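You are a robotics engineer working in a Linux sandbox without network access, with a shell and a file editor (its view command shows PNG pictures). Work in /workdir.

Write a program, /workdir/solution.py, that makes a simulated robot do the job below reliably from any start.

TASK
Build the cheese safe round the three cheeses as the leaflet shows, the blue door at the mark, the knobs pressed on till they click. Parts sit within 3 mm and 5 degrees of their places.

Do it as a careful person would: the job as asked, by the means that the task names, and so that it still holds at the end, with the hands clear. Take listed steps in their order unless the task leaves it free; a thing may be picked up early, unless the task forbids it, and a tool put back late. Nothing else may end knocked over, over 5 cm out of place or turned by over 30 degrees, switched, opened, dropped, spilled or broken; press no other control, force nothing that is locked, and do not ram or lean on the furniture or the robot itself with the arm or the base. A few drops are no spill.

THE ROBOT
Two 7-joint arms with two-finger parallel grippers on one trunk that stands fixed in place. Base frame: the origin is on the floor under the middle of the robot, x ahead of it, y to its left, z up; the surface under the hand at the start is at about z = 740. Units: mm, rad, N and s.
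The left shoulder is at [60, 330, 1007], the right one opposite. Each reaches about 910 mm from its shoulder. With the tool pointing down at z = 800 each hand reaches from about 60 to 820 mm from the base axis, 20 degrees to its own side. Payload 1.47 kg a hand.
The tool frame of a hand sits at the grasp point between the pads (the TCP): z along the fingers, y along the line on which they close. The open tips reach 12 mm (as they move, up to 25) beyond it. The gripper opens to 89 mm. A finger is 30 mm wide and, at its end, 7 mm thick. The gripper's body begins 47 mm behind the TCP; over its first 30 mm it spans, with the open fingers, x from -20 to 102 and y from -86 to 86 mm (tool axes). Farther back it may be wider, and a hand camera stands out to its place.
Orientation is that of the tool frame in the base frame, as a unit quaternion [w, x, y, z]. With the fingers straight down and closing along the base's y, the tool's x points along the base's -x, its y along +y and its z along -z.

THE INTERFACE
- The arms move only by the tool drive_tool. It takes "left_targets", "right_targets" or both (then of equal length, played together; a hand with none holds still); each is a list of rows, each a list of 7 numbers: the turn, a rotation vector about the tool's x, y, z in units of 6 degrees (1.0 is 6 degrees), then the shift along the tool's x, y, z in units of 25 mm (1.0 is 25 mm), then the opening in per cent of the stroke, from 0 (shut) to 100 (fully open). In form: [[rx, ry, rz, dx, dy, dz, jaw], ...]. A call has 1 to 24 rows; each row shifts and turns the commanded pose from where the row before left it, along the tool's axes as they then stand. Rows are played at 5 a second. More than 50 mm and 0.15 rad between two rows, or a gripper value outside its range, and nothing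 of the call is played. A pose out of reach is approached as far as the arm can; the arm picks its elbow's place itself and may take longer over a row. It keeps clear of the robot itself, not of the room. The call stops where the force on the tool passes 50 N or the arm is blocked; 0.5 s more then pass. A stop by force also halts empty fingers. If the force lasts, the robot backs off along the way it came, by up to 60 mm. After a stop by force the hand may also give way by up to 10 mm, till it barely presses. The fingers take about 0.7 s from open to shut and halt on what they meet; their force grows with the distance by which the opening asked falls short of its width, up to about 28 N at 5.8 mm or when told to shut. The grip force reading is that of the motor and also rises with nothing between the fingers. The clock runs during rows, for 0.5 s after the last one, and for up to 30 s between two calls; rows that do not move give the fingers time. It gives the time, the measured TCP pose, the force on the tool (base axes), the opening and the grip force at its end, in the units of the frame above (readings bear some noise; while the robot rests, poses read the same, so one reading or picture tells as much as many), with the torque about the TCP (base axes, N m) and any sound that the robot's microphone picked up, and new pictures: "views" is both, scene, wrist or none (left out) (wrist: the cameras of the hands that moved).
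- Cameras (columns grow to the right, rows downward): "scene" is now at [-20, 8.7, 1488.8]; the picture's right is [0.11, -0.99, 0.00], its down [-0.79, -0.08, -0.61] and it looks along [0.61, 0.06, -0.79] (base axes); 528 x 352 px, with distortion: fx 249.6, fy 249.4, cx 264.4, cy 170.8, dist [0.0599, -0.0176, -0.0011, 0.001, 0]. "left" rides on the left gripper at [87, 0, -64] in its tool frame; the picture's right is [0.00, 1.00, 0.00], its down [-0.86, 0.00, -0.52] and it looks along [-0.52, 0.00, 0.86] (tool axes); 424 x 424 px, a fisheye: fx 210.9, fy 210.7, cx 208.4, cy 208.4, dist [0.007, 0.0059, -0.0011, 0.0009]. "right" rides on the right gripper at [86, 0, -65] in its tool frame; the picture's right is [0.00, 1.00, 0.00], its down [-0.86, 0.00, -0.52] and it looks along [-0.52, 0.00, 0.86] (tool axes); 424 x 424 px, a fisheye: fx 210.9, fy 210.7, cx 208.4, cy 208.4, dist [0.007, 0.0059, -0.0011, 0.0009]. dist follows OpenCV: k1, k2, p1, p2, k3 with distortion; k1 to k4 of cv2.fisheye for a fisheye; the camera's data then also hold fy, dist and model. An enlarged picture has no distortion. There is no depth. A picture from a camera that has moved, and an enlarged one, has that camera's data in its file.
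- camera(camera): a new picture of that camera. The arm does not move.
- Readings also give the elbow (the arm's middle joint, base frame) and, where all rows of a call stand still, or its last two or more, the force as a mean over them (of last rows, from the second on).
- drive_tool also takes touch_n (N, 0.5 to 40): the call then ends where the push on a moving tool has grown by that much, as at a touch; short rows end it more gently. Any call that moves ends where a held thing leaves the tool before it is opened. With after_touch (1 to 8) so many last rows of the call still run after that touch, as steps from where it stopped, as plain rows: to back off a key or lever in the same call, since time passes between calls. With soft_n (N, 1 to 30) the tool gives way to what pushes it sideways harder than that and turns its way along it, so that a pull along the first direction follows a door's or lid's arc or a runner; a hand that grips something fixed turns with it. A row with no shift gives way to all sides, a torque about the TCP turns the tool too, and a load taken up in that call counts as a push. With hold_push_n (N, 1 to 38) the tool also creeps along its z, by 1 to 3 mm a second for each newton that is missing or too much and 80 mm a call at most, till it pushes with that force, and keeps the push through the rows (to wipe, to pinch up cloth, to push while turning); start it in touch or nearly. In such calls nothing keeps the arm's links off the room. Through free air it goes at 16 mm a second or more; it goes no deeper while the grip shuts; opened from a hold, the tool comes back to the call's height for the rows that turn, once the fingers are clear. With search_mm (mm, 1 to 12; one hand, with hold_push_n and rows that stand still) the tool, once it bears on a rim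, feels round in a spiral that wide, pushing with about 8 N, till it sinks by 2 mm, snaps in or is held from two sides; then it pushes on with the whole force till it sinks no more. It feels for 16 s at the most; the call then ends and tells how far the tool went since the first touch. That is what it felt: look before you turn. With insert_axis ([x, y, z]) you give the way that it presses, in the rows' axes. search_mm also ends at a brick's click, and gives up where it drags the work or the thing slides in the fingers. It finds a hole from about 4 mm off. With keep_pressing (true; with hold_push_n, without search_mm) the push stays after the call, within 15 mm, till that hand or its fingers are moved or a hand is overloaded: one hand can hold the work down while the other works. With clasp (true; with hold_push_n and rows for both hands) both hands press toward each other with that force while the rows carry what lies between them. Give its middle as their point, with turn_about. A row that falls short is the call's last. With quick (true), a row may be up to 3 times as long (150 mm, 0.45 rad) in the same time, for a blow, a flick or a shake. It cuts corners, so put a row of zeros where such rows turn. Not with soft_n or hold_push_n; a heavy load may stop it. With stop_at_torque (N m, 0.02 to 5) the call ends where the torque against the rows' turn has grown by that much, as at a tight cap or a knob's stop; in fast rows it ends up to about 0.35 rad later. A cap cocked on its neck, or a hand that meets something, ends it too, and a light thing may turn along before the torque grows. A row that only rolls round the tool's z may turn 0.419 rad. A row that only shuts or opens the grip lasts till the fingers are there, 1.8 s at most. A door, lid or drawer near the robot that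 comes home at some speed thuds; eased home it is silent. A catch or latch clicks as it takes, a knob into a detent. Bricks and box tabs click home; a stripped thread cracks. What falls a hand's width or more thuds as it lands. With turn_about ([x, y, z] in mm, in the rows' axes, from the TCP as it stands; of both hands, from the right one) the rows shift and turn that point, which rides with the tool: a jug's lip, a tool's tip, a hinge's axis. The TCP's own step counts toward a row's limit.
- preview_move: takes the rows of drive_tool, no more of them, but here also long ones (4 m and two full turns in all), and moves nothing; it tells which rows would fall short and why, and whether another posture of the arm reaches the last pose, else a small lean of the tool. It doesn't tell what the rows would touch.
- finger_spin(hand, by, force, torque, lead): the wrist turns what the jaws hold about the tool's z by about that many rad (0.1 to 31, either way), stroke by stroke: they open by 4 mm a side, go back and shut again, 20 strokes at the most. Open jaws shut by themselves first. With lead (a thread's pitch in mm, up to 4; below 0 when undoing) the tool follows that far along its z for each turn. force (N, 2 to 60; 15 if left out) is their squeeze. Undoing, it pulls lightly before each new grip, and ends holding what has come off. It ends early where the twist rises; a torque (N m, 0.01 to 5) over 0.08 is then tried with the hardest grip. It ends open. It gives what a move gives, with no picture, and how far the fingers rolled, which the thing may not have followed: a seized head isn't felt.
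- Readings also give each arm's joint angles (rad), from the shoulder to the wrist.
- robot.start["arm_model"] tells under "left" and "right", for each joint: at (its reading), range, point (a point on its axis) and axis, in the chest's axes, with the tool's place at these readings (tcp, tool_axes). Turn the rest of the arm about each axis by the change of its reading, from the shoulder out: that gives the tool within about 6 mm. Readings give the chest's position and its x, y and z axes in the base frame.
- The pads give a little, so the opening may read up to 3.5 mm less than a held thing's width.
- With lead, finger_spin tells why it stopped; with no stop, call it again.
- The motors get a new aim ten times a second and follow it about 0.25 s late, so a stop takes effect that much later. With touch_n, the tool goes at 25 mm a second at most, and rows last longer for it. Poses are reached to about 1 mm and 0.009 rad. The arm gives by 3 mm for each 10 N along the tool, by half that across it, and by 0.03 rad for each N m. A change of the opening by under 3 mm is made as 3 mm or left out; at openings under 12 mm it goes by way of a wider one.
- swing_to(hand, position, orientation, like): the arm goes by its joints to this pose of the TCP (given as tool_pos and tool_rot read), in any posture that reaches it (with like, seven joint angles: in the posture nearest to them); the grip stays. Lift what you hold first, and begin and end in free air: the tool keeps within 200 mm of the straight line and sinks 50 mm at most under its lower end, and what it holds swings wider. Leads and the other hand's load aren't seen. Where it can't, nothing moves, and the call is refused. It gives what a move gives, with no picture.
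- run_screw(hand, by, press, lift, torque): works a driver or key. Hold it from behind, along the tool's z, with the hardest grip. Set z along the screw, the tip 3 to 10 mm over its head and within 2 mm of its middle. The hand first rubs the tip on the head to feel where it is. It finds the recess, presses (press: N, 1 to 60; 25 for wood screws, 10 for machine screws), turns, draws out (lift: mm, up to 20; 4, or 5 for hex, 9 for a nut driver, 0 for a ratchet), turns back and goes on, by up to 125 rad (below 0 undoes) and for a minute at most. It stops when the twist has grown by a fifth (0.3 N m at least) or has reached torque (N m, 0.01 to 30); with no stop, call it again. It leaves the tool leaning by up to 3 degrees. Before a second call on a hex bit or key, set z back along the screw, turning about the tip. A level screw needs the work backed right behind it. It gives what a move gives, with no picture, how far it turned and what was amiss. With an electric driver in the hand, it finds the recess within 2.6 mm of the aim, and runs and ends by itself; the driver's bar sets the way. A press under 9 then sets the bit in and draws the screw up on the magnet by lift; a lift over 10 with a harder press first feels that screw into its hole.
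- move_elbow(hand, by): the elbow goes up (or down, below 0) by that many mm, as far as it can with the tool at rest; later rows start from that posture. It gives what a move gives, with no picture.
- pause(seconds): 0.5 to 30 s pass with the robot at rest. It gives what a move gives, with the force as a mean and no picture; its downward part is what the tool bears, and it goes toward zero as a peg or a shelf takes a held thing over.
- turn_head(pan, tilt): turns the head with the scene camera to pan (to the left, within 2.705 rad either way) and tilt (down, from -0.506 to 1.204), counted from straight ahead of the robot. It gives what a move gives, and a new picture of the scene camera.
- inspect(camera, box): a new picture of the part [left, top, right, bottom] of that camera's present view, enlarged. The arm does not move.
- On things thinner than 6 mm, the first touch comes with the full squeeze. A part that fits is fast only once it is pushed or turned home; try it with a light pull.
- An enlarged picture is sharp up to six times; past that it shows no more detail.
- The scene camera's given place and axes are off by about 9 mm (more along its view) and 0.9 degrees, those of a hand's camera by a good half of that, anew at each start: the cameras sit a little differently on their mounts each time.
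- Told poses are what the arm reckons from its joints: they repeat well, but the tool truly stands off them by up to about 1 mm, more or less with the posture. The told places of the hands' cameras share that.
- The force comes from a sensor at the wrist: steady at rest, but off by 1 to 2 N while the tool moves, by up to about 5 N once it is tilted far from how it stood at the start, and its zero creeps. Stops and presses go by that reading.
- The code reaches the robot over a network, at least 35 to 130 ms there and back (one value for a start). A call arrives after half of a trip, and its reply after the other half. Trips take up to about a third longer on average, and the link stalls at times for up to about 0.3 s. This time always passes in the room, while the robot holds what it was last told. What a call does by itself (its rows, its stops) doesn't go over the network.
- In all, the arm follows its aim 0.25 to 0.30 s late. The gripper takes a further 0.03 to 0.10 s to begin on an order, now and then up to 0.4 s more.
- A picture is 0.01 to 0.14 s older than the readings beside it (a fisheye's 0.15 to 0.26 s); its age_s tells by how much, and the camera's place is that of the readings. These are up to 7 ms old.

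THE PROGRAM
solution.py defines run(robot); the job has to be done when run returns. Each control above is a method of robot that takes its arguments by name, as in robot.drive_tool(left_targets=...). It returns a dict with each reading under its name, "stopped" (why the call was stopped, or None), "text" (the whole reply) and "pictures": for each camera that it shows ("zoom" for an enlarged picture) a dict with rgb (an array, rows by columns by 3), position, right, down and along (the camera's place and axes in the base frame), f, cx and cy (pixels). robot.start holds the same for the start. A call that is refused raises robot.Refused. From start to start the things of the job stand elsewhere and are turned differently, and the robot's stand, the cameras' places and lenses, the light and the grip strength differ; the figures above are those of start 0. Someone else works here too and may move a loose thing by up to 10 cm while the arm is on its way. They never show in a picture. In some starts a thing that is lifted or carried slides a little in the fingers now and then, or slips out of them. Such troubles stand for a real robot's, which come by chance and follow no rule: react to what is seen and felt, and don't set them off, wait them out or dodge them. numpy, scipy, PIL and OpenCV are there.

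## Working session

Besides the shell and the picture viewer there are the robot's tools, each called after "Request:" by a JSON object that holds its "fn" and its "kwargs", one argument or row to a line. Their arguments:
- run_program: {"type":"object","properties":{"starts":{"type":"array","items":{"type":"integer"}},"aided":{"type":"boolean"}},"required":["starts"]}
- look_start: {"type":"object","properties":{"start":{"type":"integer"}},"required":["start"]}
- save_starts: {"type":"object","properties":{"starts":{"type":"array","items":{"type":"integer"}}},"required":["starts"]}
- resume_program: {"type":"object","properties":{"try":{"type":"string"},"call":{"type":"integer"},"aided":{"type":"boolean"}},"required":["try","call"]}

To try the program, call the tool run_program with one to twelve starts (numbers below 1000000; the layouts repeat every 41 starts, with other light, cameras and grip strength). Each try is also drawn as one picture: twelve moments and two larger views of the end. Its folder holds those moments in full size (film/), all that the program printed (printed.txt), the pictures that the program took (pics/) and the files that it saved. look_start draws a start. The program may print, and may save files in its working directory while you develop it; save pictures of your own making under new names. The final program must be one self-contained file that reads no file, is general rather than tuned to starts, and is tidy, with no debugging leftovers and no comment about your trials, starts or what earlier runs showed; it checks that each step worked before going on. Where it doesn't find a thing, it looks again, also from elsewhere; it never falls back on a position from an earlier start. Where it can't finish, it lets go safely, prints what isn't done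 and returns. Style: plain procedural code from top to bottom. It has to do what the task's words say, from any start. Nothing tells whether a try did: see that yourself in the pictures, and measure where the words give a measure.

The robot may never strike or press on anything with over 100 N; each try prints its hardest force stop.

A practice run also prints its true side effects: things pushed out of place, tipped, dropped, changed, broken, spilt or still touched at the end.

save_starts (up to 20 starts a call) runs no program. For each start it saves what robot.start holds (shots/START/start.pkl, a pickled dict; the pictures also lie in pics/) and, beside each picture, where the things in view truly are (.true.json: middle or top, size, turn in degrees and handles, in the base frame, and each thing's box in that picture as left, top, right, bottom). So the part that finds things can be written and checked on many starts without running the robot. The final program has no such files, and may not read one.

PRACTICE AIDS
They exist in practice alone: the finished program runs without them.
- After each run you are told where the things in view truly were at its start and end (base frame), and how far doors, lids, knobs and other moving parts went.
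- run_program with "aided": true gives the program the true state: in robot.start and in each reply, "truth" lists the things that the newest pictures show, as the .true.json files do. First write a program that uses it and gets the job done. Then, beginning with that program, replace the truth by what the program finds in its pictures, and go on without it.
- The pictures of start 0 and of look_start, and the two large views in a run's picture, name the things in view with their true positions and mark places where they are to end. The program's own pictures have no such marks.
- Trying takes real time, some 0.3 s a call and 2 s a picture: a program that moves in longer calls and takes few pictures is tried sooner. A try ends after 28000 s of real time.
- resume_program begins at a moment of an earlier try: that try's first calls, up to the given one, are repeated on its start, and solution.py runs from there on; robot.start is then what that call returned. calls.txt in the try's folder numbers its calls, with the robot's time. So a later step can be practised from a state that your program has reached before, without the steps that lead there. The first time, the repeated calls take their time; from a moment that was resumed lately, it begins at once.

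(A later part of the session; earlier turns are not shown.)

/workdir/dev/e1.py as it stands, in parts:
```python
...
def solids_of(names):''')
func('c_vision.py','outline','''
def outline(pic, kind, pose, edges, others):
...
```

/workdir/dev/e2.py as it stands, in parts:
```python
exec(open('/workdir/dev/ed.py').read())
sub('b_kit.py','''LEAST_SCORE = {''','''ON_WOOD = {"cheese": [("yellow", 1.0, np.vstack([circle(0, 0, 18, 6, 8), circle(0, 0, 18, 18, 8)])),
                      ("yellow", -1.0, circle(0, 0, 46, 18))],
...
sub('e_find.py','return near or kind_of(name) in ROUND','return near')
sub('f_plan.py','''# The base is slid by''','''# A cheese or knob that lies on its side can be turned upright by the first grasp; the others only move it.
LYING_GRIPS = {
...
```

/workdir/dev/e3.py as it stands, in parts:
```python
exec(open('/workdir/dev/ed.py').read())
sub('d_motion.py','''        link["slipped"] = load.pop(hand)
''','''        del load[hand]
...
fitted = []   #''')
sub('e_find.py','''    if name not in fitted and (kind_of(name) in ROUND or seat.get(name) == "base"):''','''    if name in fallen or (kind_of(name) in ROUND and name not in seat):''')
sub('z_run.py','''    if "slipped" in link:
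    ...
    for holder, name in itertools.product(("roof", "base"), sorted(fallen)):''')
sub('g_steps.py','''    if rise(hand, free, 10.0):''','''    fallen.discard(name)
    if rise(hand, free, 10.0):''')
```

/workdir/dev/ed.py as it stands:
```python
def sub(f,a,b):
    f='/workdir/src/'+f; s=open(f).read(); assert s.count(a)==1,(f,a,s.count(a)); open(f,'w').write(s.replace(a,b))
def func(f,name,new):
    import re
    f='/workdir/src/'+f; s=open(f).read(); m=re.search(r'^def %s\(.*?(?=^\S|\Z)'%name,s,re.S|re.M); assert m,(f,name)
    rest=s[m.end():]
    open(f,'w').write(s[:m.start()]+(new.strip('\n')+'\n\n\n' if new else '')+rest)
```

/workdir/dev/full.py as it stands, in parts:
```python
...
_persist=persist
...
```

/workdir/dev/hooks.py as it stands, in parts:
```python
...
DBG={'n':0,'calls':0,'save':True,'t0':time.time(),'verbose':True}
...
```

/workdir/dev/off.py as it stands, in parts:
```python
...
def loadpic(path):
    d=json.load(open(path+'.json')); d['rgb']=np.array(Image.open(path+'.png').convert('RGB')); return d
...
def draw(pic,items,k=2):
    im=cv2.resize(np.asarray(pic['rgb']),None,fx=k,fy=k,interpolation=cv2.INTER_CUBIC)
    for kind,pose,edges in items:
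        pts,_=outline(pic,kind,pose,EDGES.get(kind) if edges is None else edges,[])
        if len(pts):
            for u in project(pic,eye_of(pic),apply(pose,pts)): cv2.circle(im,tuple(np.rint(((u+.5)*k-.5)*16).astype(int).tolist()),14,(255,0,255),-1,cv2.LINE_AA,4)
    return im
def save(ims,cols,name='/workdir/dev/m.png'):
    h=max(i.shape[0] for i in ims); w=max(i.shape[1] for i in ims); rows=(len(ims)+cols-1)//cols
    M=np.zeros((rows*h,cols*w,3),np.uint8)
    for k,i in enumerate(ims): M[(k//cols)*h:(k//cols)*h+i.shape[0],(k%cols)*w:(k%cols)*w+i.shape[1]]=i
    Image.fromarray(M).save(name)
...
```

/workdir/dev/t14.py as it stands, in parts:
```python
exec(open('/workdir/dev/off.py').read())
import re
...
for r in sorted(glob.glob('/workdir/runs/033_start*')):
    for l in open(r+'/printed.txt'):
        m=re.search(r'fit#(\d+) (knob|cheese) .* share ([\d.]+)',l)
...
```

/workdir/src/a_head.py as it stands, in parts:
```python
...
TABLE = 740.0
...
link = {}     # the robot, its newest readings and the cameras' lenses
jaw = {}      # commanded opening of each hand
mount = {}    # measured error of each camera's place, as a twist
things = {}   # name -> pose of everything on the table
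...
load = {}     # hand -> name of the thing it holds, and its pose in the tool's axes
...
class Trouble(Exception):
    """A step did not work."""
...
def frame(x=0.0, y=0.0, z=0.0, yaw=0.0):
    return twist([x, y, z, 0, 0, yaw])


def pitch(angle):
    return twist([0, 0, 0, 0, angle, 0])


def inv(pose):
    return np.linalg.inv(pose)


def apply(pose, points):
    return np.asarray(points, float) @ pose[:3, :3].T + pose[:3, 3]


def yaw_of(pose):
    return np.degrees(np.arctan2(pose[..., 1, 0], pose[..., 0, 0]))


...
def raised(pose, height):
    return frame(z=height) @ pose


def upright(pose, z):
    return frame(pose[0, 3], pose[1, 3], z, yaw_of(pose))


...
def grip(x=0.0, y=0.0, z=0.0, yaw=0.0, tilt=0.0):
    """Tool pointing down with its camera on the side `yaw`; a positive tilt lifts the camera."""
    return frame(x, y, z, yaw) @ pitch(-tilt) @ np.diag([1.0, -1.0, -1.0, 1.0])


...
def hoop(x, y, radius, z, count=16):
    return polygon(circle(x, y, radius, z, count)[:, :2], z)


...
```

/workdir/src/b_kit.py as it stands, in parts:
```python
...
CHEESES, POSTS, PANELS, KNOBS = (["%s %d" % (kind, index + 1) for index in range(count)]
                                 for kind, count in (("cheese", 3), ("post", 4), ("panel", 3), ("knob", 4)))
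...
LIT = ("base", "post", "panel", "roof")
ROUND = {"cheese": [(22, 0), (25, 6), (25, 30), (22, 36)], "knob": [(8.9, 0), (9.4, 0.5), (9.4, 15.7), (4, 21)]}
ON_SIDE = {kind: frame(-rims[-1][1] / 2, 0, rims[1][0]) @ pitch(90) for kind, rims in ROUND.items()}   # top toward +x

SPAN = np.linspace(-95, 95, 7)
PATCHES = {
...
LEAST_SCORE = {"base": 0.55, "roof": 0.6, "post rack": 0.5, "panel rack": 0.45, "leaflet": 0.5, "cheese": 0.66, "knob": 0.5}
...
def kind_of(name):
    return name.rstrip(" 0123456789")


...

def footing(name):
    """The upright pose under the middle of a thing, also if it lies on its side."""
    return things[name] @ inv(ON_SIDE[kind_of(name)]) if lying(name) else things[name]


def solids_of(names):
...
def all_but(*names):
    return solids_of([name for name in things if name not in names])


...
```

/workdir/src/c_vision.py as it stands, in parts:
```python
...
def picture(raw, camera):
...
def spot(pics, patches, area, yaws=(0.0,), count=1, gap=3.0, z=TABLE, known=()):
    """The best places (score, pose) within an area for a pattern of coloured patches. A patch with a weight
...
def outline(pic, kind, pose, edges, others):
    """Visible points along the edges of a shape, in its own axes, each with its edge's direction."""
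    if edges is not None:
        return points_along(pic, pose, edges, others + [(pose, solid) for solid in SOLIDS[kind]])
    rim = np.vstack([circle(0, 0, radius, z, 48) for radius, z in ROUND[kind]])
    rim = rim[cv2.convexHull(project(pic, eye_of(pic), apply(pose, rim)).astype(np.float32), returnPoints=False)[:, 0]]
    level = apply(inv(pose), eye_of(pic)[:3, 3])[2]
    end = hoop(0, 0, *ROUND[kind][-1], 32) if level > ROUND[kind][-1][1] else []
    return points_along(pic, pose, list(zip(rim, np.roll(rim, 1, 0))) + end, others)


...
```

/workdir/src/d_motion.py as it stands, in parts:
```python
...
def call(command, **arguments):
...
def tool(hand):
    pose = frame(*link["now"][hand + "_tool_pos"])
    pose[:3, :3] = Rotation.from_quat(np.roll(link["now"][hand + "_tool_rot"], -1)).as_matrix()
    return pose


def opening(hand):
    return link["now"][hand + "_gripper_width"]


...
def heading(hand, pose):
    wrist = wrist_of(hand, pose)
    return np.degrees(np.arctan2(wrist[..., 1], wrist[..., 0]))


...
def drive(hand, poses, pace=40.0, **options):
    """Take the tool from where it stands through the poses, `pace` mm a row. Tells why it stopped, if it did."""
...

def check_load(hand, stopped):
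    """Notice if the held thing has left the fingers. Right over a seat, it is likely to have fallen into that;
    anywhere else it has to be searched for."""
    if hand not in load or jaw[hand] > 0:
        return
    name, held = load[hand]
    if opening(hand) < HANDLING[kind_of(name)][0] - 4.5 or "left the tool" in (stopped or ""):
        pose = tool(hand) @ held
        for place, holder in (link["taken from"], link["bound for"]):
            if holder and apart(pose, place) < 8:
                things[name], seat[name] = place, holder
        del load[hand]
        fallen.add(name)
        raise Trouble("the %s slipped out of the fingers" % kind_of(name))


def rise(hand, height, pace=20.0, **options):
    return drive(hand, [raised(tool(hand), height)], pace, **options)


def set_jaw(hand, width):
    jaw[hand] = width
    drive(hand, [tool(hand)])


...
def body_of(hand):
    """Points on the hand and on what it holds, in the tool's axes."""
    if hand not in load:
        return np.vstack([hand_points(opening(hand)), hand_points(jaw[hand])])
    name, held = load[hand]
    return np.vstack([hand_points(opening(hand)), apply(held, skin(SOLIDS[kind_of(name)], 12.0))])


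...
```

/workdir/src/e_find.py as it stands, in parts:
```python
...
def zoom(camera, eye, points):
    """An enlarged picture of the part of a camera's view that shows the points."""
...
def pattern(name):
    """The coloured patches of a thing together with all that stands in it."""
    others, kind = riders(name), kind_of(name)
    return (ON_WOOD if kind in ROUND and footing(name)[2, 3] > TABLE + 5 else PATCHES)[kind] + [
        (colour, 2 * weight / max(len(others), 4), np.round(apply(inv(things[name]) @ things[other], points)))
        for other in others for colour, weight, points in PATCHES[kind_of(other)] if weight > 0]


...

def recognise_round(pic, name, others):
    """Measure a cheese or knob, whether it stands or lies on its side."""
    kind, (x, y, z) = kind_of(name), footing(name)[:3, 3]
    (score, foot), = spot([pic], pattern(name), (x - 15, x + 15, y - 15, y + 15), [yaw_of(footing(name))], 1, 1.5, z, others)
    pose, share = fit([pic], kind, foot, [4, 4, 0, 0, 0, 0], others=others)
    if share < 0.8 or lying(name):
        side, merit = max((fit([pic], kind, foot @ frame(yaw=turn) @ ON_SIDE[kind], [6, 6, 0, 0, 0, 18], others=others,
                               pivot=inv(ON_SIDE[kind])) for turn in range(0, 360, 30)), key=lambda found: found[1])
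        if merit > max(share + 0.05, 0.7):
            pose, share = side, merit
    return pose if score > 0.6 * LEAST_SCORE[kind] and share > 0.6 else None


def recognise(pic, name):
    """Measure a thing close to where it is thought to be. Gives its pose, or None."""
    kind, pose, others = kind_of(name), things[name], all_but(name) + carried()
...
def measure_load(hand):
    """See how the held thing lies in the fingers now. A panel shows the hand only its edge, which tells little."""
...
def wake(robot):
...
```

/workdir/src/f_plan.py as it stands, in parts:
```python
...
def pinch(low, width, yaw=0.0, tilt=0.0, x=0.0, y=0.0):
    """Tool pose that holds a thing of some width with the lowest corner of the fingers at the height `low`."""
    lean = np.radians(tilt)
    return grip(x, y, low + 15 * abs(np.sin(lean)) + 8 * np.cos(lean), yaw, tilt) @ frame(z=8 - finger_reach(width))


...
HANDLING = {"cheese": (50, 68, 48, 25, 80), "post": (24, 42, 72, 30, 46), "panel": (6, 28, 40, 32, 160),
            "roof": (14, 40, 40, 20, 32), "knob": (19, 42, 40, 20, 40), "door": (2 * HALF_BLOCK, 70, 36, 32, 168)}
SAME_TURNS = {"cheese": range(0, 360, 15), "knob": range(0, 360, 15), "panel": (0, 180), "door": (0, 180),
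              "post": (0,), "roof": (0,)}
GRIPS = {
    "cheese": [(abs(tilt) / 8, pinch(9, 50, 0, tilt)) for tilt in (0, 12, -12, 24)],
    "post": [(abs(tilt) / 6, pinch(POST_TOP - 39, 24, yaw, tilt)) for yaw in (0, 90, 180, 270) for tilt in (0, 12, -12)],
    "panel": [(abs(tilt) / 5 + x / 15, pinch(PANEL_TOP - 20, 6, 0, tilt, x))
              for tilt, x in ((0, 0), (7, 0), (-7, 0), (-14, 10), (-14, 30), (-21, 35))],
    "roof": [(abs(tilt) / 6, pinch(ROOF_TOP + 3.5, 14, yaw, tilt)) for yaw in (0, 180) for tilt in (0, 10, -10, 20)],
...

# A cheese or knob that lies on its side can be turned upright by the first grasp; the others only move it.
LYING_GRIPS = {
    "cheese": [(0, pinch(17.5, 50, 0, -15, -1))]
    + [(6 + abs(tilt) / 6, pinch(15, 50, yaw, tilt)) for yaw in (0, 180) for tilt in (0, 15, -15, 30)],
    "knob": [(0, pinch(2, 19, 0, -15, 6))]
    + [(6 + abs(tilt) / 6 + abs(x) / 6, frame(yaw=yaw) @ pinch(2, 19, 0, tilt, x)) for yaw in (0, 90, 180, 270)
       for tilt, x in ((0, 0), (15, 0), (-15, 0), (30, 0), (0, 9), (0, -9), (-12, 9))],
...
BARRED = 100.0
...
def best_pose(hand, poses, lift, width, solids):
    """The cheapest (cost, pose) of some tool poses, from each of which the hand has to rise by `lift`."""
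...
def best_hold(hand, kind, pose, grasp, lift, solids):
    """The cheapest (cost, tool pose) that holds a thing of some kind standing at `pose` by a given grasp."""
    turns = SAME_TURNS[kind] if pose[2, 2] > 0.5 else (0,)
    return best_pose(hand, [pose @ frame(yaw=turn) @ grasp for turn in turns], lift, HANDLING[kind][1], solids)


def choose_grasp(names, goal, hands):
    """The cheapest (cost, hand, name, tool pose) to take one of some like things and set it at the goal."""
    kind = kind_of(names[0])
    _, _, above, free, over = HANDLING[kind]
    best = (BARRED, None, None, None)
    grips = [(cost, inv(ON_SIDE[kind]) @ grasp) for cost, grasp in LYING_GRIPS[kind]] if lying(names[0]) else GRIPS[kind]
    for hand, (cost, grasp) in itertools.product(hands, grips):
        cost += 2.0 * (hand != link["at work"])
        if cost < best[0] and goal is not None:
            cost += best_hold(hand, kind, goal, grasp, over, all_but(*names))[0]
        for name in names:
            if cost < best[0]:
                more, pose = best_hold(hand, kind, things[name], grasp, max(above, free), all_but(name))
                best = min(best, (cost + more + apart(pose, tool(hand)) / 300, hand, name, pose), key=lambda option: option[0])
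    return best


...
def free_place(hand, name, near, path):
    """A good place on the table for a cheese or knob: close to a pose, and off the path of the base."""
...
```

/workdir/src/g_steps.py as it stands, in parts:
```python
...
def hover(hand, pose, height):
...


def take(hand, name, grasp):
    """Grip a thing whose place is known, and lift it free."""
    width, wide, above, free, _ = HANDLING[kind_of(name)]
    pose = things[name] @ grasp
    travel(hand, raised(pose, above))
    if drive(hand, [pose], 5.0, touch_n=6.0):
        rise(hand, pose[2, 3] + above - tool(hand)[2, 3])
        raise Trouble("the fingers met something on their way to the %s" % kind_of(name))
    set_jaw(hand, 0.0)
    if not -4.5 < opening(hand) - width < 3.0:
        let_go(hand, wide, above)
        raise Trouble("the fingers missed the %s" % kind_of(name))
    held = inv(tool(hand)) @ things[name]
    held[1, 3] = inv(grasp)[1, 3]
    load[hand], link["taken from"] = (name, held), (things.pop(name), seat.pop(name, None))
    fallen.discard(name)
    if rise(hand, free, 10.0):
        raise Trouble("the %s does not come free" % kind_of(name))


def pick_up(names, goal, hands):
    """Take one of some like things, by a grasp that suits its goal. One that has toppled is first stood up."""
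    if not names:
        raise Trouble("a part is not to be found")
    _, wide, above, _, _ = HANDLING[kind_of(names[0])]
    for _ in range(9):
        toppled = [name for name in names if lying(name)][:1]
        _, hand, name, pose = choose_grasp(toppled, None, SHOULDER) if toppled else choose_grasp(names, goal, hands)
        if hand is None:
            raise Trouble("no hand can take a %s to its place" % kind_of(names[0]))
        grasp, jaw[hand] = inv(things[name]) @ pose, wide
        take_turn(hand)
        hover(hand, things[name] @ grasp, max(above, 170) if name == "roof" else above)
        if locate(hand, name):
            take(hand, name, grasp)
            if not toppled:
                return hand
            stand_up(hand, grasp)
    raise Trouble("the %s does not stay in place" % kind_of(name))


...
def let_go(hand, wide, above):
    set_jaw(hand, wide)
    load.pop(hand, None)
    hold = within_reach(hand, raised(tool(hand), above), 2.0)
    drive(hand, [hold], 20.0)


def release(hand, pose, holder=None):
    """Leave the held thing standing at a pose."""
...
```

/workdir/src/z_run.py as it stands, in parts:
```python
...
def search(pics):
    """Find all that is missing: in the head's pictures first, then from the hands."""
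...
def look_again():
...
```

```bash
cd /workdir
cat > dev/e4.py <<'E'
exec(open('/workdir/dev/ed.py').read())
sub('b_kit.py','''ROUND = {"cheese": [(22, 0), (25, 6), (25, 30), (22, 36)], "knob": [(8.9, 0), (9.4, 0.5), (9.4, 15.7), (4, 21)]}
ON_SIDE = {kind: frame(-rims[-1][1] / 2, 0, rims[1][0]) @ pitch(90) for kind, rims in ROUND.items()}   # top toward +x
''','''ROUND = {"cheese": [(22, 0), (25, 6), (25, 30), (22, 36)],
         "knob": [(4.6, 0), (8.9, 0), (9.4, 0.5), (9.4, 15.7), (4, 21)]}
TOPPLED = {"cheese": (90,), "knob": (90, 135, 180)}   # the leans at which they can come to rest
''')
func('b_kit.py','lying','''
def lean_of(pose):
    return np.degrees(np.arccos(np.clip(pose[2, 2], -1, 1)))


def resting(kind, lean):
    """Pose of a cheese or knob that rests over the origin with its top leant toward +x."""
    pose = pitch(lean) @ frame(z=-ROUND[kind][-1][1] / 2)
    return raised(pose, -apply(pose, [(radius, 0, z) for radius, z in ROUND[kind]])[:, 2].min())


def lying(name):
    return lean_of(things[name]) > 45
''')
func('b_kit.py','footing','''
def footing(name):
    """The upright pose under the middle of a thing, also if it has toppled."""
    return things[name] @ inv(resting(kind_of(name), lean_of(things[name]))) if lying(name) else things[name]
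''')
sub('c_vision.py','''    end = hoop(0, 0, *ROUND[kind][-1], 32) if level > ROUND[kind][-1][1] else []
''','''    end = [] if 0 < level < ROUND[kind][-1][1] else hoop(0, 0, *ROUND[kind][0 if level <= 0 else -1], 32)
''')
func('e_find.py','recognise_round','''
def recognise_round(pic, name, others):
    """Measure a cheese or knob, whether it stands or has toppled."""
    kind, (x, y, z) = kind_of(name), footing(name)[:3, 3]
    (score, foot), = spot([pic], pattern(name), (x - 15, x + 15, y - 15, y + 15), [yaw_of(footing(name))], 1, 1.5, z, others)
    pose, share = fit([pic], kind, foot, [4, 4, 0, 0, 0, 0], others=others)
    for lean in TOPPLED[kind] if share < 0.85 else ():
        rest, turning = resting(kind, lean), lean < 180
        for turn in range(0, 360, 30) if turning else (0,):
            tried, merit = fit([pic], kind, foot @ frame(yaw=turn) @ rest, [6, 6, 0, 0, 0, 18 * turning],
                               others=others, pivot=inv(rest))
            if merit > max(share, 0.7):
                pose, share = tried, merit
    return pose if score > 0.6 * LEAST_SCORE[kind] and share > 0.6 else None
''')
sub('f_plan.py','''    turns = SAME_TURNS[kind] if pose[2, 2] > 0.5 else (0,)''','''    turns = SAME_TURNS[kind] if abs(pose[2, 2]) > 0.9 else (0,)''')
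sub('f_plan.py','''    grips = [(cost, inv(ON_SIDE[kind]) @ grasp) for cost, grasp in LYING_GRIPS[kind]] if lying(names[0]) else GRIPS[kind]
    for hand, (cost, grasp) in itertools.product(hands, grips):
        cost += 2.0 * (hand != link["at work"])
''','''    for hand, (cost, grasp) in itertools.product(hands, (LYING_GRIPS if lying(names[0]) else GRIPS)[kind]):
        cost, grasp = cost + 2.0 * (hand != link["at work"]), inv(things[names[0]]) @ footing(names[0]) @ grasp
''')
sub('f_plan.py','''# A cheese or knob that lies on its side can be turned upright by the first grasp; the others only move it.''',
'''# Grasps for a toppled cheese or knob whose top leans toward +x. The first can right it; the others only move it.''')
sub('g_steps.py','stand_up(hand, grasp)\n    raise','stand_up(hand)\n    raise')
func('g_steps.py','stand_up','''
def stand_up(hand):
    """Take the held cheese or knob, which had toppled, to a free place and tip it toward upright there.
    If the grasp does not allow that, lay it down so that it can be taken better."""
    name, held = load[hand]
    kind, lean = kind_of(name), lean_of(link["taken from"][0])
    width, wide = HANDLING[kind][:2]
    place = free_place(hand, name, tool(hand), [things["base"]])
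    facing, tipped = place @ frame(yaw=heading(hand, grip(*place[:3, 3]))), pinch(2, width, 0, 63)
    righting = lean_of(tipped @ held) < lean - 70
    hold, turns = (tipped, (60, -60, 90, -90, 120, -120)) if righting else (resting(kind, lean) @ inv(held), (0, 40, -40, 80, -80))
    cost, pose = best_pose(hand, [facing @ frame(yaw=turn) @ hold for turn in turns], 30, wide, all_but())
    if cost >= BARRED:
        raise Trouble("there is no room to stand the %s up" % kind)
    hover(hand, pose, 30)
    rise(hand, -36, 3.0, touch_n=3.0)
    release(hand, upright(pose @ held, TABLE) if righting else pose @ held)
''')
E
python dev/e4.py
cat > dev/t15.py <<'E'
exec(open('/workdir/dev/off.py').read())
import re
ims=[]
for s,k,xy in((0,1,(585,-326)),(15,1,(610,-522)),(15,2,(610,-522)),(18,3,(478,-345)),(18,4,(478,-345))):
    r=f'/workdir/runs/036_start{s}'
    m=re.search(r"adjust t=\S+ \['right'[^\]]*\] -> \S+ +pos \[[^\]]*\] F \[[^\]]*\] w \S+ g \S+ \[([^\]]*)\]",open(r+'/printed.txt').read()); mount['right']=np.array(m.group(1).split(),float)
    f=[f for f in sorted(glob.glob(r+'/pics/*zoom.png')) if Image.open(f).size[0]==424][-k]
    raw=loadpic(f[:-4]); globals()['tool']=lambda h:np.eye(4); globals()['opening']=lambda h:40
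    pic=picture(raw,'right'); things['knob 1']=frame(*xy,740); log=[]
    f0=globals().get('f0',fit)
    def fit(*a,**k):
        q=f0(*a,**k); log.append((round(q[1],2),round(lean_of(q[0])),round(yaw_of(q[0]@k.get('pivot',np.eye(4)))))); return q
    t=time.time(); p=recognise_round(pic,'knob 1',[]); print(s,k,sorted(log)[::-1][:5],round(time.time()-t,1))
    ims.append(draw(pic,[('knob',p,None)] if p is not None else [],1)[110:310,110:310].repeat(2,0).repeat(2,1))
save(ims,5)
E
python dev/t15.py
```

```text
0 1 [(np.float64(0.81), 180, 0), (np.float64(0.59), 90, 81), (np.float64(0.57), 90, -83), (np.float64(0.49), 90, -1), (np.float64(0.46), 90, 33)] 0.5
15 1 [(np.float64(0.82), 90, 78), (np.float64(0.81), 90, 78), (np.float64(0.77), 90, -101), (np.float64(0.76), 90, -101), (np.float64(0.47), 90, -147)] 0.5
15 2 [(np.float64(0.82), 90, 79), (np.float64(0.82), 90, 79), (np.float64(0.65), 90, -101), (np.float64(0.64), 90, -101), (np.float64(0.46), 90, 170)] 0.6
18 3 [(np.float64(0.82), 90, 96), (np.float64(0.79), 90, -84), (np.float64(0.51), 90, -176), (np.float64(0.5), 90, -178), (np.float64(0.45), 135, -47)] 0.5
18 4 [(np.float64(0.83), 90, 96), (np.float64(0.8), 90, 96), (np.float64(0.66), 90, -84), (np.float64(0.51), 90, -172), (np.float64(0.46), 90, 151)] 0.5
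```

```bash
cd /workdir; for r in 3.8 4.1 4.35 4.6 4.9; do sed -i -E "s/\"knob\": \[\([0-9.]+, 0\), \(8.9/\"knob\": [($r, 0), (8.9/" src/b_kit.py; echo "r=$r"; python dev/t15.py | sed -E 's/np.float64\(([0-9.]+)\)/\1/g' | cut -c1-75; done; sed -i -E "s/\"knob\": \[\([0-9.]+, 0\), \(8.9/\"knob\": [(4.6, 0), (8.9/" src/b_kit.py; python dev/t15.py >/dev/null
```

```text
r=3.8
0 1 [(0.77, 180, 0), (0.59, 90, 81), (0.57, 90, -83), (0.49, 90, -1), (0.48
15 1 [(0.8, 90, 79), (0.79, 90, 79), (0.77, 90, -101), (0.76, 90, -101), (0
15 2 [(0.82, 90, 79), (0.82, 90, 79), (0.65, 90, -101), (0.64, 90, -101), (
18 3 [(0.8, 90, 96), (0.8, 90, 96), (0.79, 90, -84), (0.51, 90, -176), (0.5
18 4 [(0.83, 90, 96), (0.8, 90, 96), (0.66, 90, -84), (0.51, 90, -172), (0.
r=4.1
0 1 [(0.84, 180, 0), (0.59, 90, 81), (0.57, 90, -83), (0.49, 135, 2), (0.49
15 1 [(0.88, 90, 78), (0.87, 90, 79), (0.77, 90, -101), (0.76, 90, -101), (
15 2 [(0.82, 90, 79), (0.82, 90, 79), (0.65, 90, -101), (0.65, 90, -101), (
18 3 [(0.87, 90, 96), (0.87, 90, 96), (0.79, 90, -84), (0.51, 90, -176), (0
18 4 [(0.83, 90, 96), (0.8, 90, 96), (0.66, 90, -84), (0.51, 90, -172), (0.
r=4.35
0 1 [(0.77, 180, 0), (0.59, 90, 81), (0.57, 90, -83), (0.49, 90, -1), (0.46
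15 1 [(0.85, 90, 79), (0.84, 90, 79), (0.77, 90, -101), (0.76, 90, -101), (
15 2 [(0.82, 90, 79), (0.82, 90, 79), (0.65, 90, -101), (0.65, 90, -101), (
18 3 [(0.9, 90, 96), (0.89, 90, 96), (0.79, 90, -84), (0.51, 90, -176), (0.
18 4 [(0.83, 90, 96), (0.8, 90, 96), (0.66, 90, -84), (0.51, 90, -172), (0.
r=4.6
0 1 [(0.81, 180, 0), (0.59, 90, 81), (0.57, 90, -83), (0.49, 90, -1), (0.46
15 1 [(0.82, 90, 78), (0.81, 90, 78), (0.77, 90, -101), (0.76, 90, -101), (
15 2 [(0.82, 90, 79), (0.82, 90, 79), (0.65, 90, -101), (0.64, 90, -101), (
18 3 [(0.82, 90, 96), (0.79, 90, -84), (0.51, 90, -176), (0.5, 90, -178), (
18 4 [(0.83, 90, 96), (0.8, 90, 96), (0.66, 90, -84), (0.51, 90, -172), (0.
r=4.9
0 1 [(0.98, 180, 0), (0.59, 90, 81), (0.57, 90, -83), (0.49, 90, -1), (0.46
15 1 [(0.84, 90, 79), (0.82, 90, 79), (0.77, 90, -101), (0.76, 90, -101), (
15 2 [(0.82, 90, 79), (0.82, 90, 79), (0.64, 90, -101), (0.64, 90, -101), (
18 3 [(0.85, 90, 96), (0.79, 90, -84), (0.51, 90, -176), (0.5, 90, -178), (
18 4 [(0.83, 90, 96), (0.8, 90, 96), (0.66, 90, -84), (0.51, 90, -172), (0.
```

View /workdir/dev/m.png

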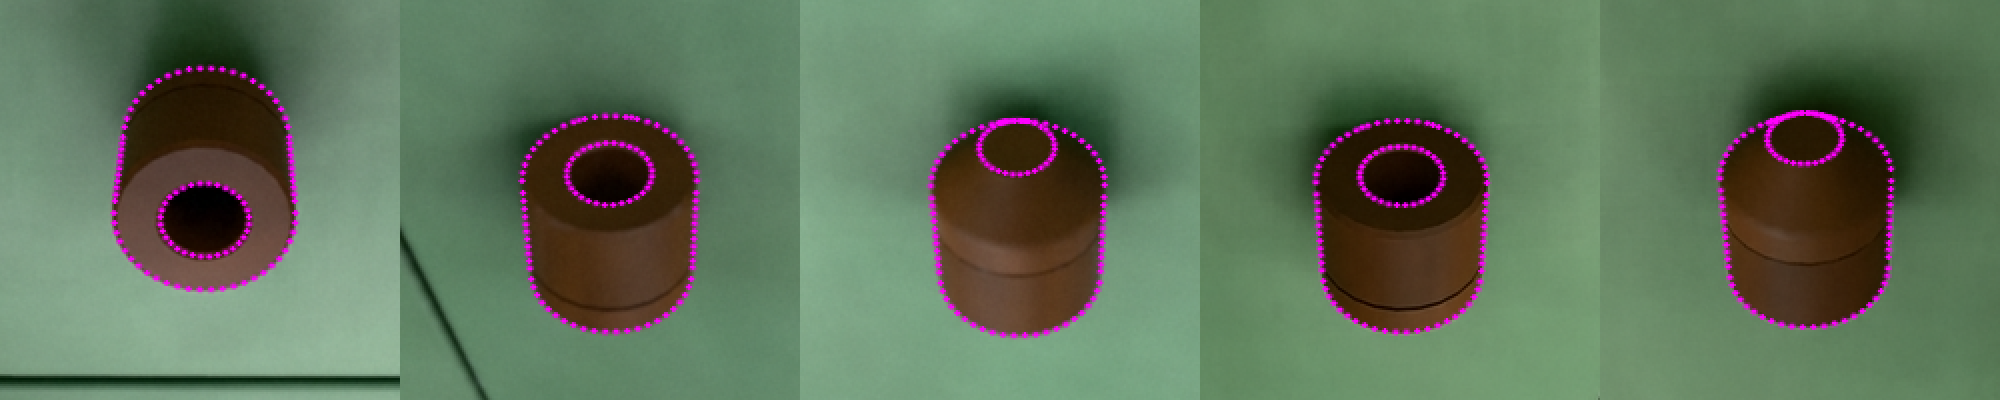

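```bash
cd /workdir; cat > dev/e5.py <<'E'
exec(open('/workdir/dev/ed.py').read())
sub('c_vision.py','''    end = [] if 0 < level < ROUND[kind][-1][1] else hoop(0, 0, *ROUND[kind][0 if level <= 0 else -1], 32)
''','''    end = [edge for radius, z in ROUND[kind] if z == np.clip(level, 0, ROUND[kind][-1][1]) for edge in hoop(0, 0, radius, z, 32)]
''')
E
python dev/e5.py; for r in 4.3 4.9; do sed -i -E "s/\"knob\": \[\([0-9.]+, 0\), \(8.9/\"knob\": [($r, 0), (8.9/" src/b_kit.py; echo "r=$r"; python dev/t15.py | sed -E 's/np.float64\(([0-9.]+)\)/\1/g' | cut -c1-75; done
```

```text
r=4.3
0 1 [(0.79, 180, 0), (0.59, 90, 81), (0.57, 90, -83), (0.49, 90, -1), (0.47
15 1 [(0.77, 90, -101), (0.76, 90, 79), (0.76, 90, 79), (0.76, 90, -101), (
15 2 [(0.82, 90, 79), (0.82, 90, 79), (0.58, 90, -101), (0.58, 90, -101), (
18 3 [(0.79, 90, -84), (0.78, 90, 96), (0.66, 90, 98), (0.51, 90, -176), (0
18 4 [(0.83, 90, 96), (0.8, 90, 96), (0.56, 90, -84), (0.51, 90, -172), (0.
r=4.9
0 1 [(0.95, 180, 0), (0.59, 90, 81), (0.57, 90, -83), (0.51, 90, 97), (0.49
15 1 [(0.77, 90, -101), (0.76, 90, -101), (0.75, 90, 79), (0.74, 90, 79), (
15 2 [(0.82, 90, 79), (0.82, 90, 79), (0.59, 90, -101), (0.58, 90, -101), (
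18 3 [(0.79, 90, -84), (0.76, 90, 96), (0.51, 90, -176), (0.5, 90, -178), (
18 4 [(0.83, 90, 96), (0.8, 90, 96), (0.56, 90, -84), (0.51, 90, -172), (0.
```

```bash
cd /workdir; sed -i -E "s/\"knob\": \[\([0-9.]+, 0\), \(8.9/\"knob\": [(4.3, 0), (8.9/" src/b_kit.py; cat > dev/e6.py <<'E'
exec(open('/workdir/dev/ed.py').read())
sub('c_vision.py','''    end = [edge for radius, z in ROUND[kind] if z == np.clip(level, 0, ROUND[kind][-1][1]) for edge in hoop(0, 0, radius, z, 32)]
''','''    end = [] if 0 < level < ROUND[kind][-1][1] else hoop(0, 0, *ROUND[kind][0 if level <= 0 else -1], 32)
''')
sub('d_motion.py','''def check_load(hand, stopped):''','''def empty(hand, kind):
    """Whether the fingers have closed farther than a thing of some kind would let them."""
    return opening(hand) < max(HANDLING[kind][0] - 4.5, jaw[hand] + 0.9)


def check_load(hand, stopped):''')
sub('d_motion.py','''    if hand not in load or jaw[hand] > 0:''','''    if hand not in load:''')
sub('d_motion.py','''    if opening(hand) < HANDLING[kind_of(name)][0] - 4.5 or "left''','''    if empty(hand, kind_of(name)) or "left''')
sub('g_steps.py','''    set_jaw(hand, 0.0)
    if not -4.5 < opening(hand) - width < 3.0:''','''    set_jaw(hand, LIGHT_GRIP.get(kind_of(name), 0.0))
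    if empty(hand, kind_of(name)) or opening(hand) > width + 3.0:''')
sub('g_steps.py','''    set_jaw(hand, wide)
    load.pop(hand, None)
''','''    load.pop(hand, None)
    set_jaw(hand, wide)
''')
sub('f_plan.py','''SAME_TURNS = {''','''LIGHT_GRIP = {"knob": 17.0}   # the opening asked for; fingers that are told to shut would flick a sliding knob away
SAME_TURNS = {''')
E
python dev/e6.py
cat > dev/x_carry.py <<'E'

# ---- carry test
DBG['save']=False
fit=_fit
def knobs_true(cam='scene'):
    r=call("camera",camera=cam)
    return [np.round(t['centre']).astype(int).tolist() for t in r.get('truth',[]) if 'knob' in t['name']]
def run(robot):
    wake(robot); _persist(find_kit); i=0; events=0
    while link['now']['time_s']<600 and events<7:
        i+=1
        try:
            names=[n for n in KNOBS if n in things]
            if not names: break
            hand=pick_up(names,None,('right',)); name=load[hand][0]
            at=free_place('right',name,frame(600,-300),[things['base']])
            pose=best_hold(hand,'knob',at,inv(load[hand][1]),30,all_but())[1]
            hover(hand,pose,22); p=tool(hand); print('@@ carry',i,'t',link['now']['time_s'],'w',opening(hand),'g',link['now']['right_gripper_force'])
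            for k in range(4): drive(hand,[frame(0,s*38,0)@p for s in (1,0,-1,0)*3+(0,)])
            measure_load(hand)
            rise(hand,-30,3.0,touch_n=3.0); release(hand,at)
        except Trouble as t:
            print('@@ trouble',t,'at',tool('right')[:3,3],'yaw',round(yaw_of(tool('right'))),'t',link['now']['time_s'],'w',opening('right'))
            if 'slipped' in str(t):
                events+=1
                for k in range(2):
                    print('@@   ',link['now']['time_s'],knobs_true('right')); call('pause',seconds=2.5)
            try: look_again(); print('@@ found',[things[n][:3,3] for n in sorted(fallen) if n in things])
            except Trouble as t: print('@@ lost',t)
        except Exception: traceback.print_exc(file=__import__('sys').stdout); break
    print(('.'*999+'\n')*3,'events',events,'carries',i)
E
dev/build.sh dev/x_carry.py
```

```text
1837 solution.py
```

Request:
{"fn": "run_program", "kwargs": {
  "starts": [0,15,16,18],
  "aided": true
}}

```text
start 0: the program ran to its end; ended at 611 s after 346 calls; force stops 0; side effects: none; picture: runs/037_start0/film.png
truly, at the start (base frame, mm): cheese safe base middle [722.0, -12.0, 757.0], turned 105.0 degrees; small round cheese middle [464.0, -150.0, 758.0], turned 167.0 degrees; small round cheese middle [502.0, -291.0, 758.0], turned -84.0 degrees; small round cheese middle [472.0, -370.0, 758.0], turned -168.0 degrees; grooved post middle [523.0, 276.0, 831.0], turned -91.0 degrees; grooved post middle [522.0, 216.0, 831.0], turned -91.0 degrees; grooved post middle [521.0, 156.0, 831.0], turned 89.0 degrees; grooved post middle [520.0, 96.0, 831.0], turned -1.0 degrees; gauze panel middle [688.0, 324.0, 810.0], turned -127.0 degrees; gauze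 panel middle [722.0, 299.0, 810.0], turned -127.0 degrees; gauze panel middle [755.0, 273.0, 810.0], turned -127.0 degrees; sliding door panel middle [790.0, 247.0, 829.0], turned -127.0 degrees; cheese safe roof middle [755.0, -371.0, 757.0], turned -164.0 degrees; post knob middle [538.0, -17.0, 750.0], turned 158.0 degrees; post knob middle [433.0, 140.0, 750.0], turned 163.0 degrees; post knob middle [539.0, -70.0, 750.0], turned 62.0 degrees
truly, at the end (base frame, mm): cheese safe base middle [722.0, -12.0, 757.0], turned 105.0 degrees; small round cheese middle [464.0, -150.0, 758.0], turned 167.0 degrees; small round cheese middle [502.0, -291.0, 758.0], turned -84.0 degrees; small round cheese middle [472.0, -370.0, 758.0], turned -168.0 degrees; grooved post middle [523.0, 276.0, 831.0], turned -91.0 degrees; grooved post middle [522.0, 216.0, 831.0], turned -91.0 degrees; grooved post middle [521.0, 156.0, 831.0], turned 89.0 degrees; grooved post middle [520.0, 96.0, 831.0], turned -1.0 degrees; gauze panel middle [688.0, 324.0, 810.0], turned -127.0 degrees; gauze panel middle [722.0, 299.0, 810.0], turned -127.0 degrees; gauze panel middle [755.0, 273.0, 810.0], turned -127.0 degrees; sliding door panel middle [790.0, 247.0, 829.0], turned -127.0 degrees; cheese safe roof middle [755.0, -371.0, 757.0], turned -164.0 degrees; post knob middle [564.0, -385.0, 750.0], turned 162.0 degrees; post knob middle [433.0, 140.0, 750.0], turned 163.0 degrees; post knob middle [539.0, -70.0, 750.0], turned 62.0 degrees
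..............................................................................................................................................................................................................................................................................................................................................................................................................................................................................................
.......................................................................................................................................................................................................................................................................................................................................................................................................................................................................................................................................................................................................................................................................................................................................................................................................................................................................................................................................................................................................................................
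.......................................................................................................................................................................................................................................................................................................................................................................................................................................................................................................................................................................................................................................................................................................................................................................................................................................................................................................................................................................................................................................
 events 3 carries 17

start 15: the program ran to its end; ended at 645 s after 365 calls; force stops 0; side effects: none; picture: runs/037_start15/film.png
truly, at the start (base frame, mm): cheese safe base middle [636.0, 17.0, 757.0], turned -78.0 degrees; small round cheese middle [406.0, -188.0, 758.0], turned 128.0 degrees; small round cheese middle [413.0, -325.0, 758.0], turned 91.0 degrees; small round cheese middle [366.0, -429.0, 758.0], turned -128.0 degrees; grooved post middle [467.0, 396.0, 831.0], turned -97.0 degrees; grooved post middle [460.0, 337.0, 831.0], turned -97.0 degrees; grooved post middle [453.0, 277.0, 831.0], turned 83.0 degrees; grooved post middle [446.0, 217.0, 831.0], turned -7.0 degrees; gauze panel middle [558.0, 303.0, 810.0], turned -97.0 degrees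; gauze panel middle [600.0, 298.0, 810.0], turned -97.0 degrees; gauze panel middle [641.0, 292.0, 810.0], turned -97.0 degrees; sliding door panel middle [685.0, 287.0, 829.0], turned -97.0 degrees; cheese safe roof middle [590.0, -313.0, 757.0], turned 4.0 degrees; post knob middle [450.0, 15.0, 750.0], turned 146.0 degrees; post knob middle [477.0, 125.0, 750.0], turned -62.0 degrees; post knob middle [408.0, 98.0, 750.0], turned 148.0 degrees
truly, at the end (base frame, mm): cheese safe base middle [636.0, 17.0, 757.0], turned -78.0 degrees; small round cheese middle [406.0, -188.0, 758.0], turned 128.0 degrees; small round cheese middle [413.0, -325.0, 758.0], turned 91.0 degrees; small round cheese middle [366.0, -429.0, 758.0], turned -128.0 degrees; grooved post middle [467.0, 396.0, 831.0], turned -97.0 degrees; grooved post middle [460.0, 337.0, 831.0], turned -97.0 degrees; grooved post middle [453.0, 277.0, 831.0], turned 83.0 degrees; grooved post middle [446.0, 217.0, 831.0], turned -7.0 degrees; gauze panel middle [558.0, 303.0, 810.0], turned -97.0 degrees; gauze panel middle [600.0, 298.0, 810.0], turned -97.0 degrees; gauze panel middle [641.0, 292.0, 810.0], turned -97.0 degrees; sliding door panel middle [685.0, 287.0, 829.0], turned -97.0 degrees; cheese safe roof middle [590.0, -313.0, 757.0], turned 4.0 degrees; post knob middle [455.0, -47.0, 750.0], turned 143.0 degrees; post knob middle [477.0, 125.0, 750.0], turned -62.0 degrees; post knob middle [628.0, -566.0, 749.0], turned -104.0 degrees
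..............................................................................................................................................................................................................................................................................................................................................................................................................................................................................................
.......................................................................................................................................................................................................................................................................................................................................................................................................................................................................................................................................................................................................................................................................................................................................................................................................................................................................................................................................................................................................................................
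.......................................................................................................................................................................................................................................................................................................................................................................................................................................................................................................................................................................................................................................................................................................................................................................................................................................................................................................................................................................................................................................
 events 5 carries 17

start 16: the program ran to its end; ended at 620 s after 359 calls; force stops 0; side effects: none; picture: runs/037_start16/film.png
truly, at the start (base frame, mm): cheese safe base middle [500.0, 94.0, 757.0], turned 97.0 degrees; small round cheese middle [332.0, -165.0, 758.0], turned 150.0 degrees; small round cheese middle [331.0, -256.0, 758.0], turned 141.0 degrees; small round cheese middle [309.0, -364.0, 758.0], turned 10.0 degrees; grooved post middle [339.0, 459.0, 831.0], turned -83.0 degrees; grooved post middle [346.0, 399.0, 831.0], turned -83.0 degrees; grooved post middle [353.0, 340.0, 831.0], turned 97.0 degrees; grooved post middle [359.0, 280.0, 831.0], turned 7.0 degrees; gauze panel middle [470.0, 336.0, 810.0], turned -90.0 degrees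; gauze panel middle [512.0, 337.0, 810.0], turned -90.0 degrees; gauze panel middle [554.0, 337.0, 810.0], turned -90.0 degrees; sliding door panel middle [598.0, 337.0, 829.0], turned -90.0 degrees; cheese safe roof middle [534.0, -233.0, 757.0], turned 90.0 degrees; post knob middle [354.0, 138.0, 750.0], turned -13.0 degrees; post knob middle [359.0, 92.0, 750.0], turned -86.0 degrees; post knob middle [280.0, -13.0, 750.0], turned -67.0 degrees
truly, at the end (base frame, mm): cheese safe base middle [500.0, 94.0, 757.0], turned 97.0 degrees; small round cheese middle [332.0, -165.0, 758.0], turned 150.0 degrees; small round cheese middle [331.0, -256.0, 758.0], turned 141.0 degrees; small round cheese middle [309.0, -364.0, 758.0], turned 10.0 degrees; grooved post middle [339.0, 459.0, 831.0], turned -83.0 degrees; grooved post middle [346.0, 399.0, 831.0], turned -83.0 degrees; grooved post middle [353.0, 340.0, 831.0], turned 97.0 degrees; grooved post middle [359.0, 280.0, 831.0], turned 7.0 degrees; gauze panel middle [470.0, 336.0, 810.0], turned -90.0 degrees; gauze panel middle [512.0, 337.0, 810.0], turned -90.0 degrees; gauze panel middle [554.0, 337.0, 810.0], turned -90.0 degrees; sliding door panel middle [598.0, 337.0, 829.0], turned -90.0 degrees; cheese safe roof middle [534.0, -233.0, 757.0], turned 90.0 degrees; post knob middle [354.0, 138.0, 750.0], turned -13.0 degrees; post knob middle [359.0, 92.0, 750.0], turned -86.0 degrees; post knob middle [600.0, -422.0, 750.0], turned -170.0 degrees
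..............................................................................................................................................................................................................................................................................................................................................................................................................................................................................................
.......................................................................................................................................................................................................................................................................................................................................................................................................................................................................................................................................................................................................................................................................................................................................................................................................................................................................................................................................................................................................................................
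.......................................................................................................................................................................................................................................................................................................................................................................................................................................................................................................................................................................................................................................................................................................................................................................................................................................................................................................................................................................................................................................
 events 4 carries 15

start 18: the program ran to its end; ended at 626 s after 344 calls; force stops 0; side effects: none; picture: runs/037_start18/film.png
truly, at the start (base frame, mm): cheese safe base middle [562.0, 57.0, 757.0], turned -79.0 degrees; small round cheese middle [407.0, -148.0, 758.0], turned -127.0 degrees; small round cheese middle [313.0, -302.0, 758.0], turned -173.0 degrees; small round cheese middle [427.0, -482.0, 758.0], turned -95.0 degrees; grooved post middle [365.0, 450.0, 831.0], turned -83.0 degrees; grooved post middle [372.0, 390.0, 831.0], turned -83.0 degrees; grooved post middle [379.0, 331.0, 831.0], turned 97.0 degrees; grooved post middle [386.0, 271.0, 831.0], turned 7.0 degrees; gauze panel middle [503.0, 301.0, 810.0], turned -65.0 degrees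; gauze panel middle [541.0, 319.0, 810.0], turned -65.0 degrees; gauze panel middle [579.0, 336.0, 810.0], turned -65.0 degrees; sliding door panel middle [618.0, 355.0, 829.0], turned -65.0 degrees; cheese safe roof middle [628.0, -293.0, 757.0], turned 179.0 degrees; post knob middle [396.0, 194.0, 750.0], turned -61.0 degrees; post knob middle [390.0, 21.0, 750.0], turned 109.0 degrees; post knob middle [344.0, 47.0, 750.0], turned 4.0 degrees
truly, at the end (base frame, mm): cheese safe base middle [562.0, 57.0, 757.0], turned -79.0 degrees; small round cheese middle [407.0, -148.0, 758.0], turned -127.0 degrees; small round cheese middle [313.0, -302.0, 758.0], turned -173.0 degrees; small round cheese middle [427.0, -482.0, 758.0], turned -95.0 degrees; grooved post middle [365.0, 450.0, 831.0], turned -83.0 degrees; grooved post middle [372.0, 390.0, 831.0], turned -83.0 degrees; grooved post middle [379.0, 331.0, 831.0], turned 97.0 degrees; grooved post middle [386.0, 271.0, 831.0], turned 7.0 degrees; gauze panel middle [503.0, 301.0, 810.0], turned -65.0 degrees; gauze panel middle [541.0, 319.0, 810.0], turned -65.0 degrees; gauze panel middle [579.0, 336.0, 810.0], turned -65.0 degrees; sliding door panel middle [618.0, 355.0, 829.0], turned -65.0 degrees; cheese safe roof middle [628.0, -293.0, 757.0], turned 179.0 degrees; post knob middle [396.0, 194.0, 750.0], turned -61.0 degrees; post knob middle [390.0, 21.0, 750.0], turned 109.0 degrees; post knob middle [431.0, -300.0, 750.0], turned -68.0 degrees
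..............................................................................................................................................................................................................................................................................................................................................................................................................................................................................................
.......................................................................................................................................................................................................................................................................................................................................................................................................................................................................................................................................................................................................................................................................................................................................................................................................................................................................................................................................................................................................................................
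.......................................................................................................................................................................................................................................................................................................................................................................................................................................................................................................................................................................................................................................................................................................................................................................................................................................................................................................................................................................................................................................
 events 2 carries 18
```

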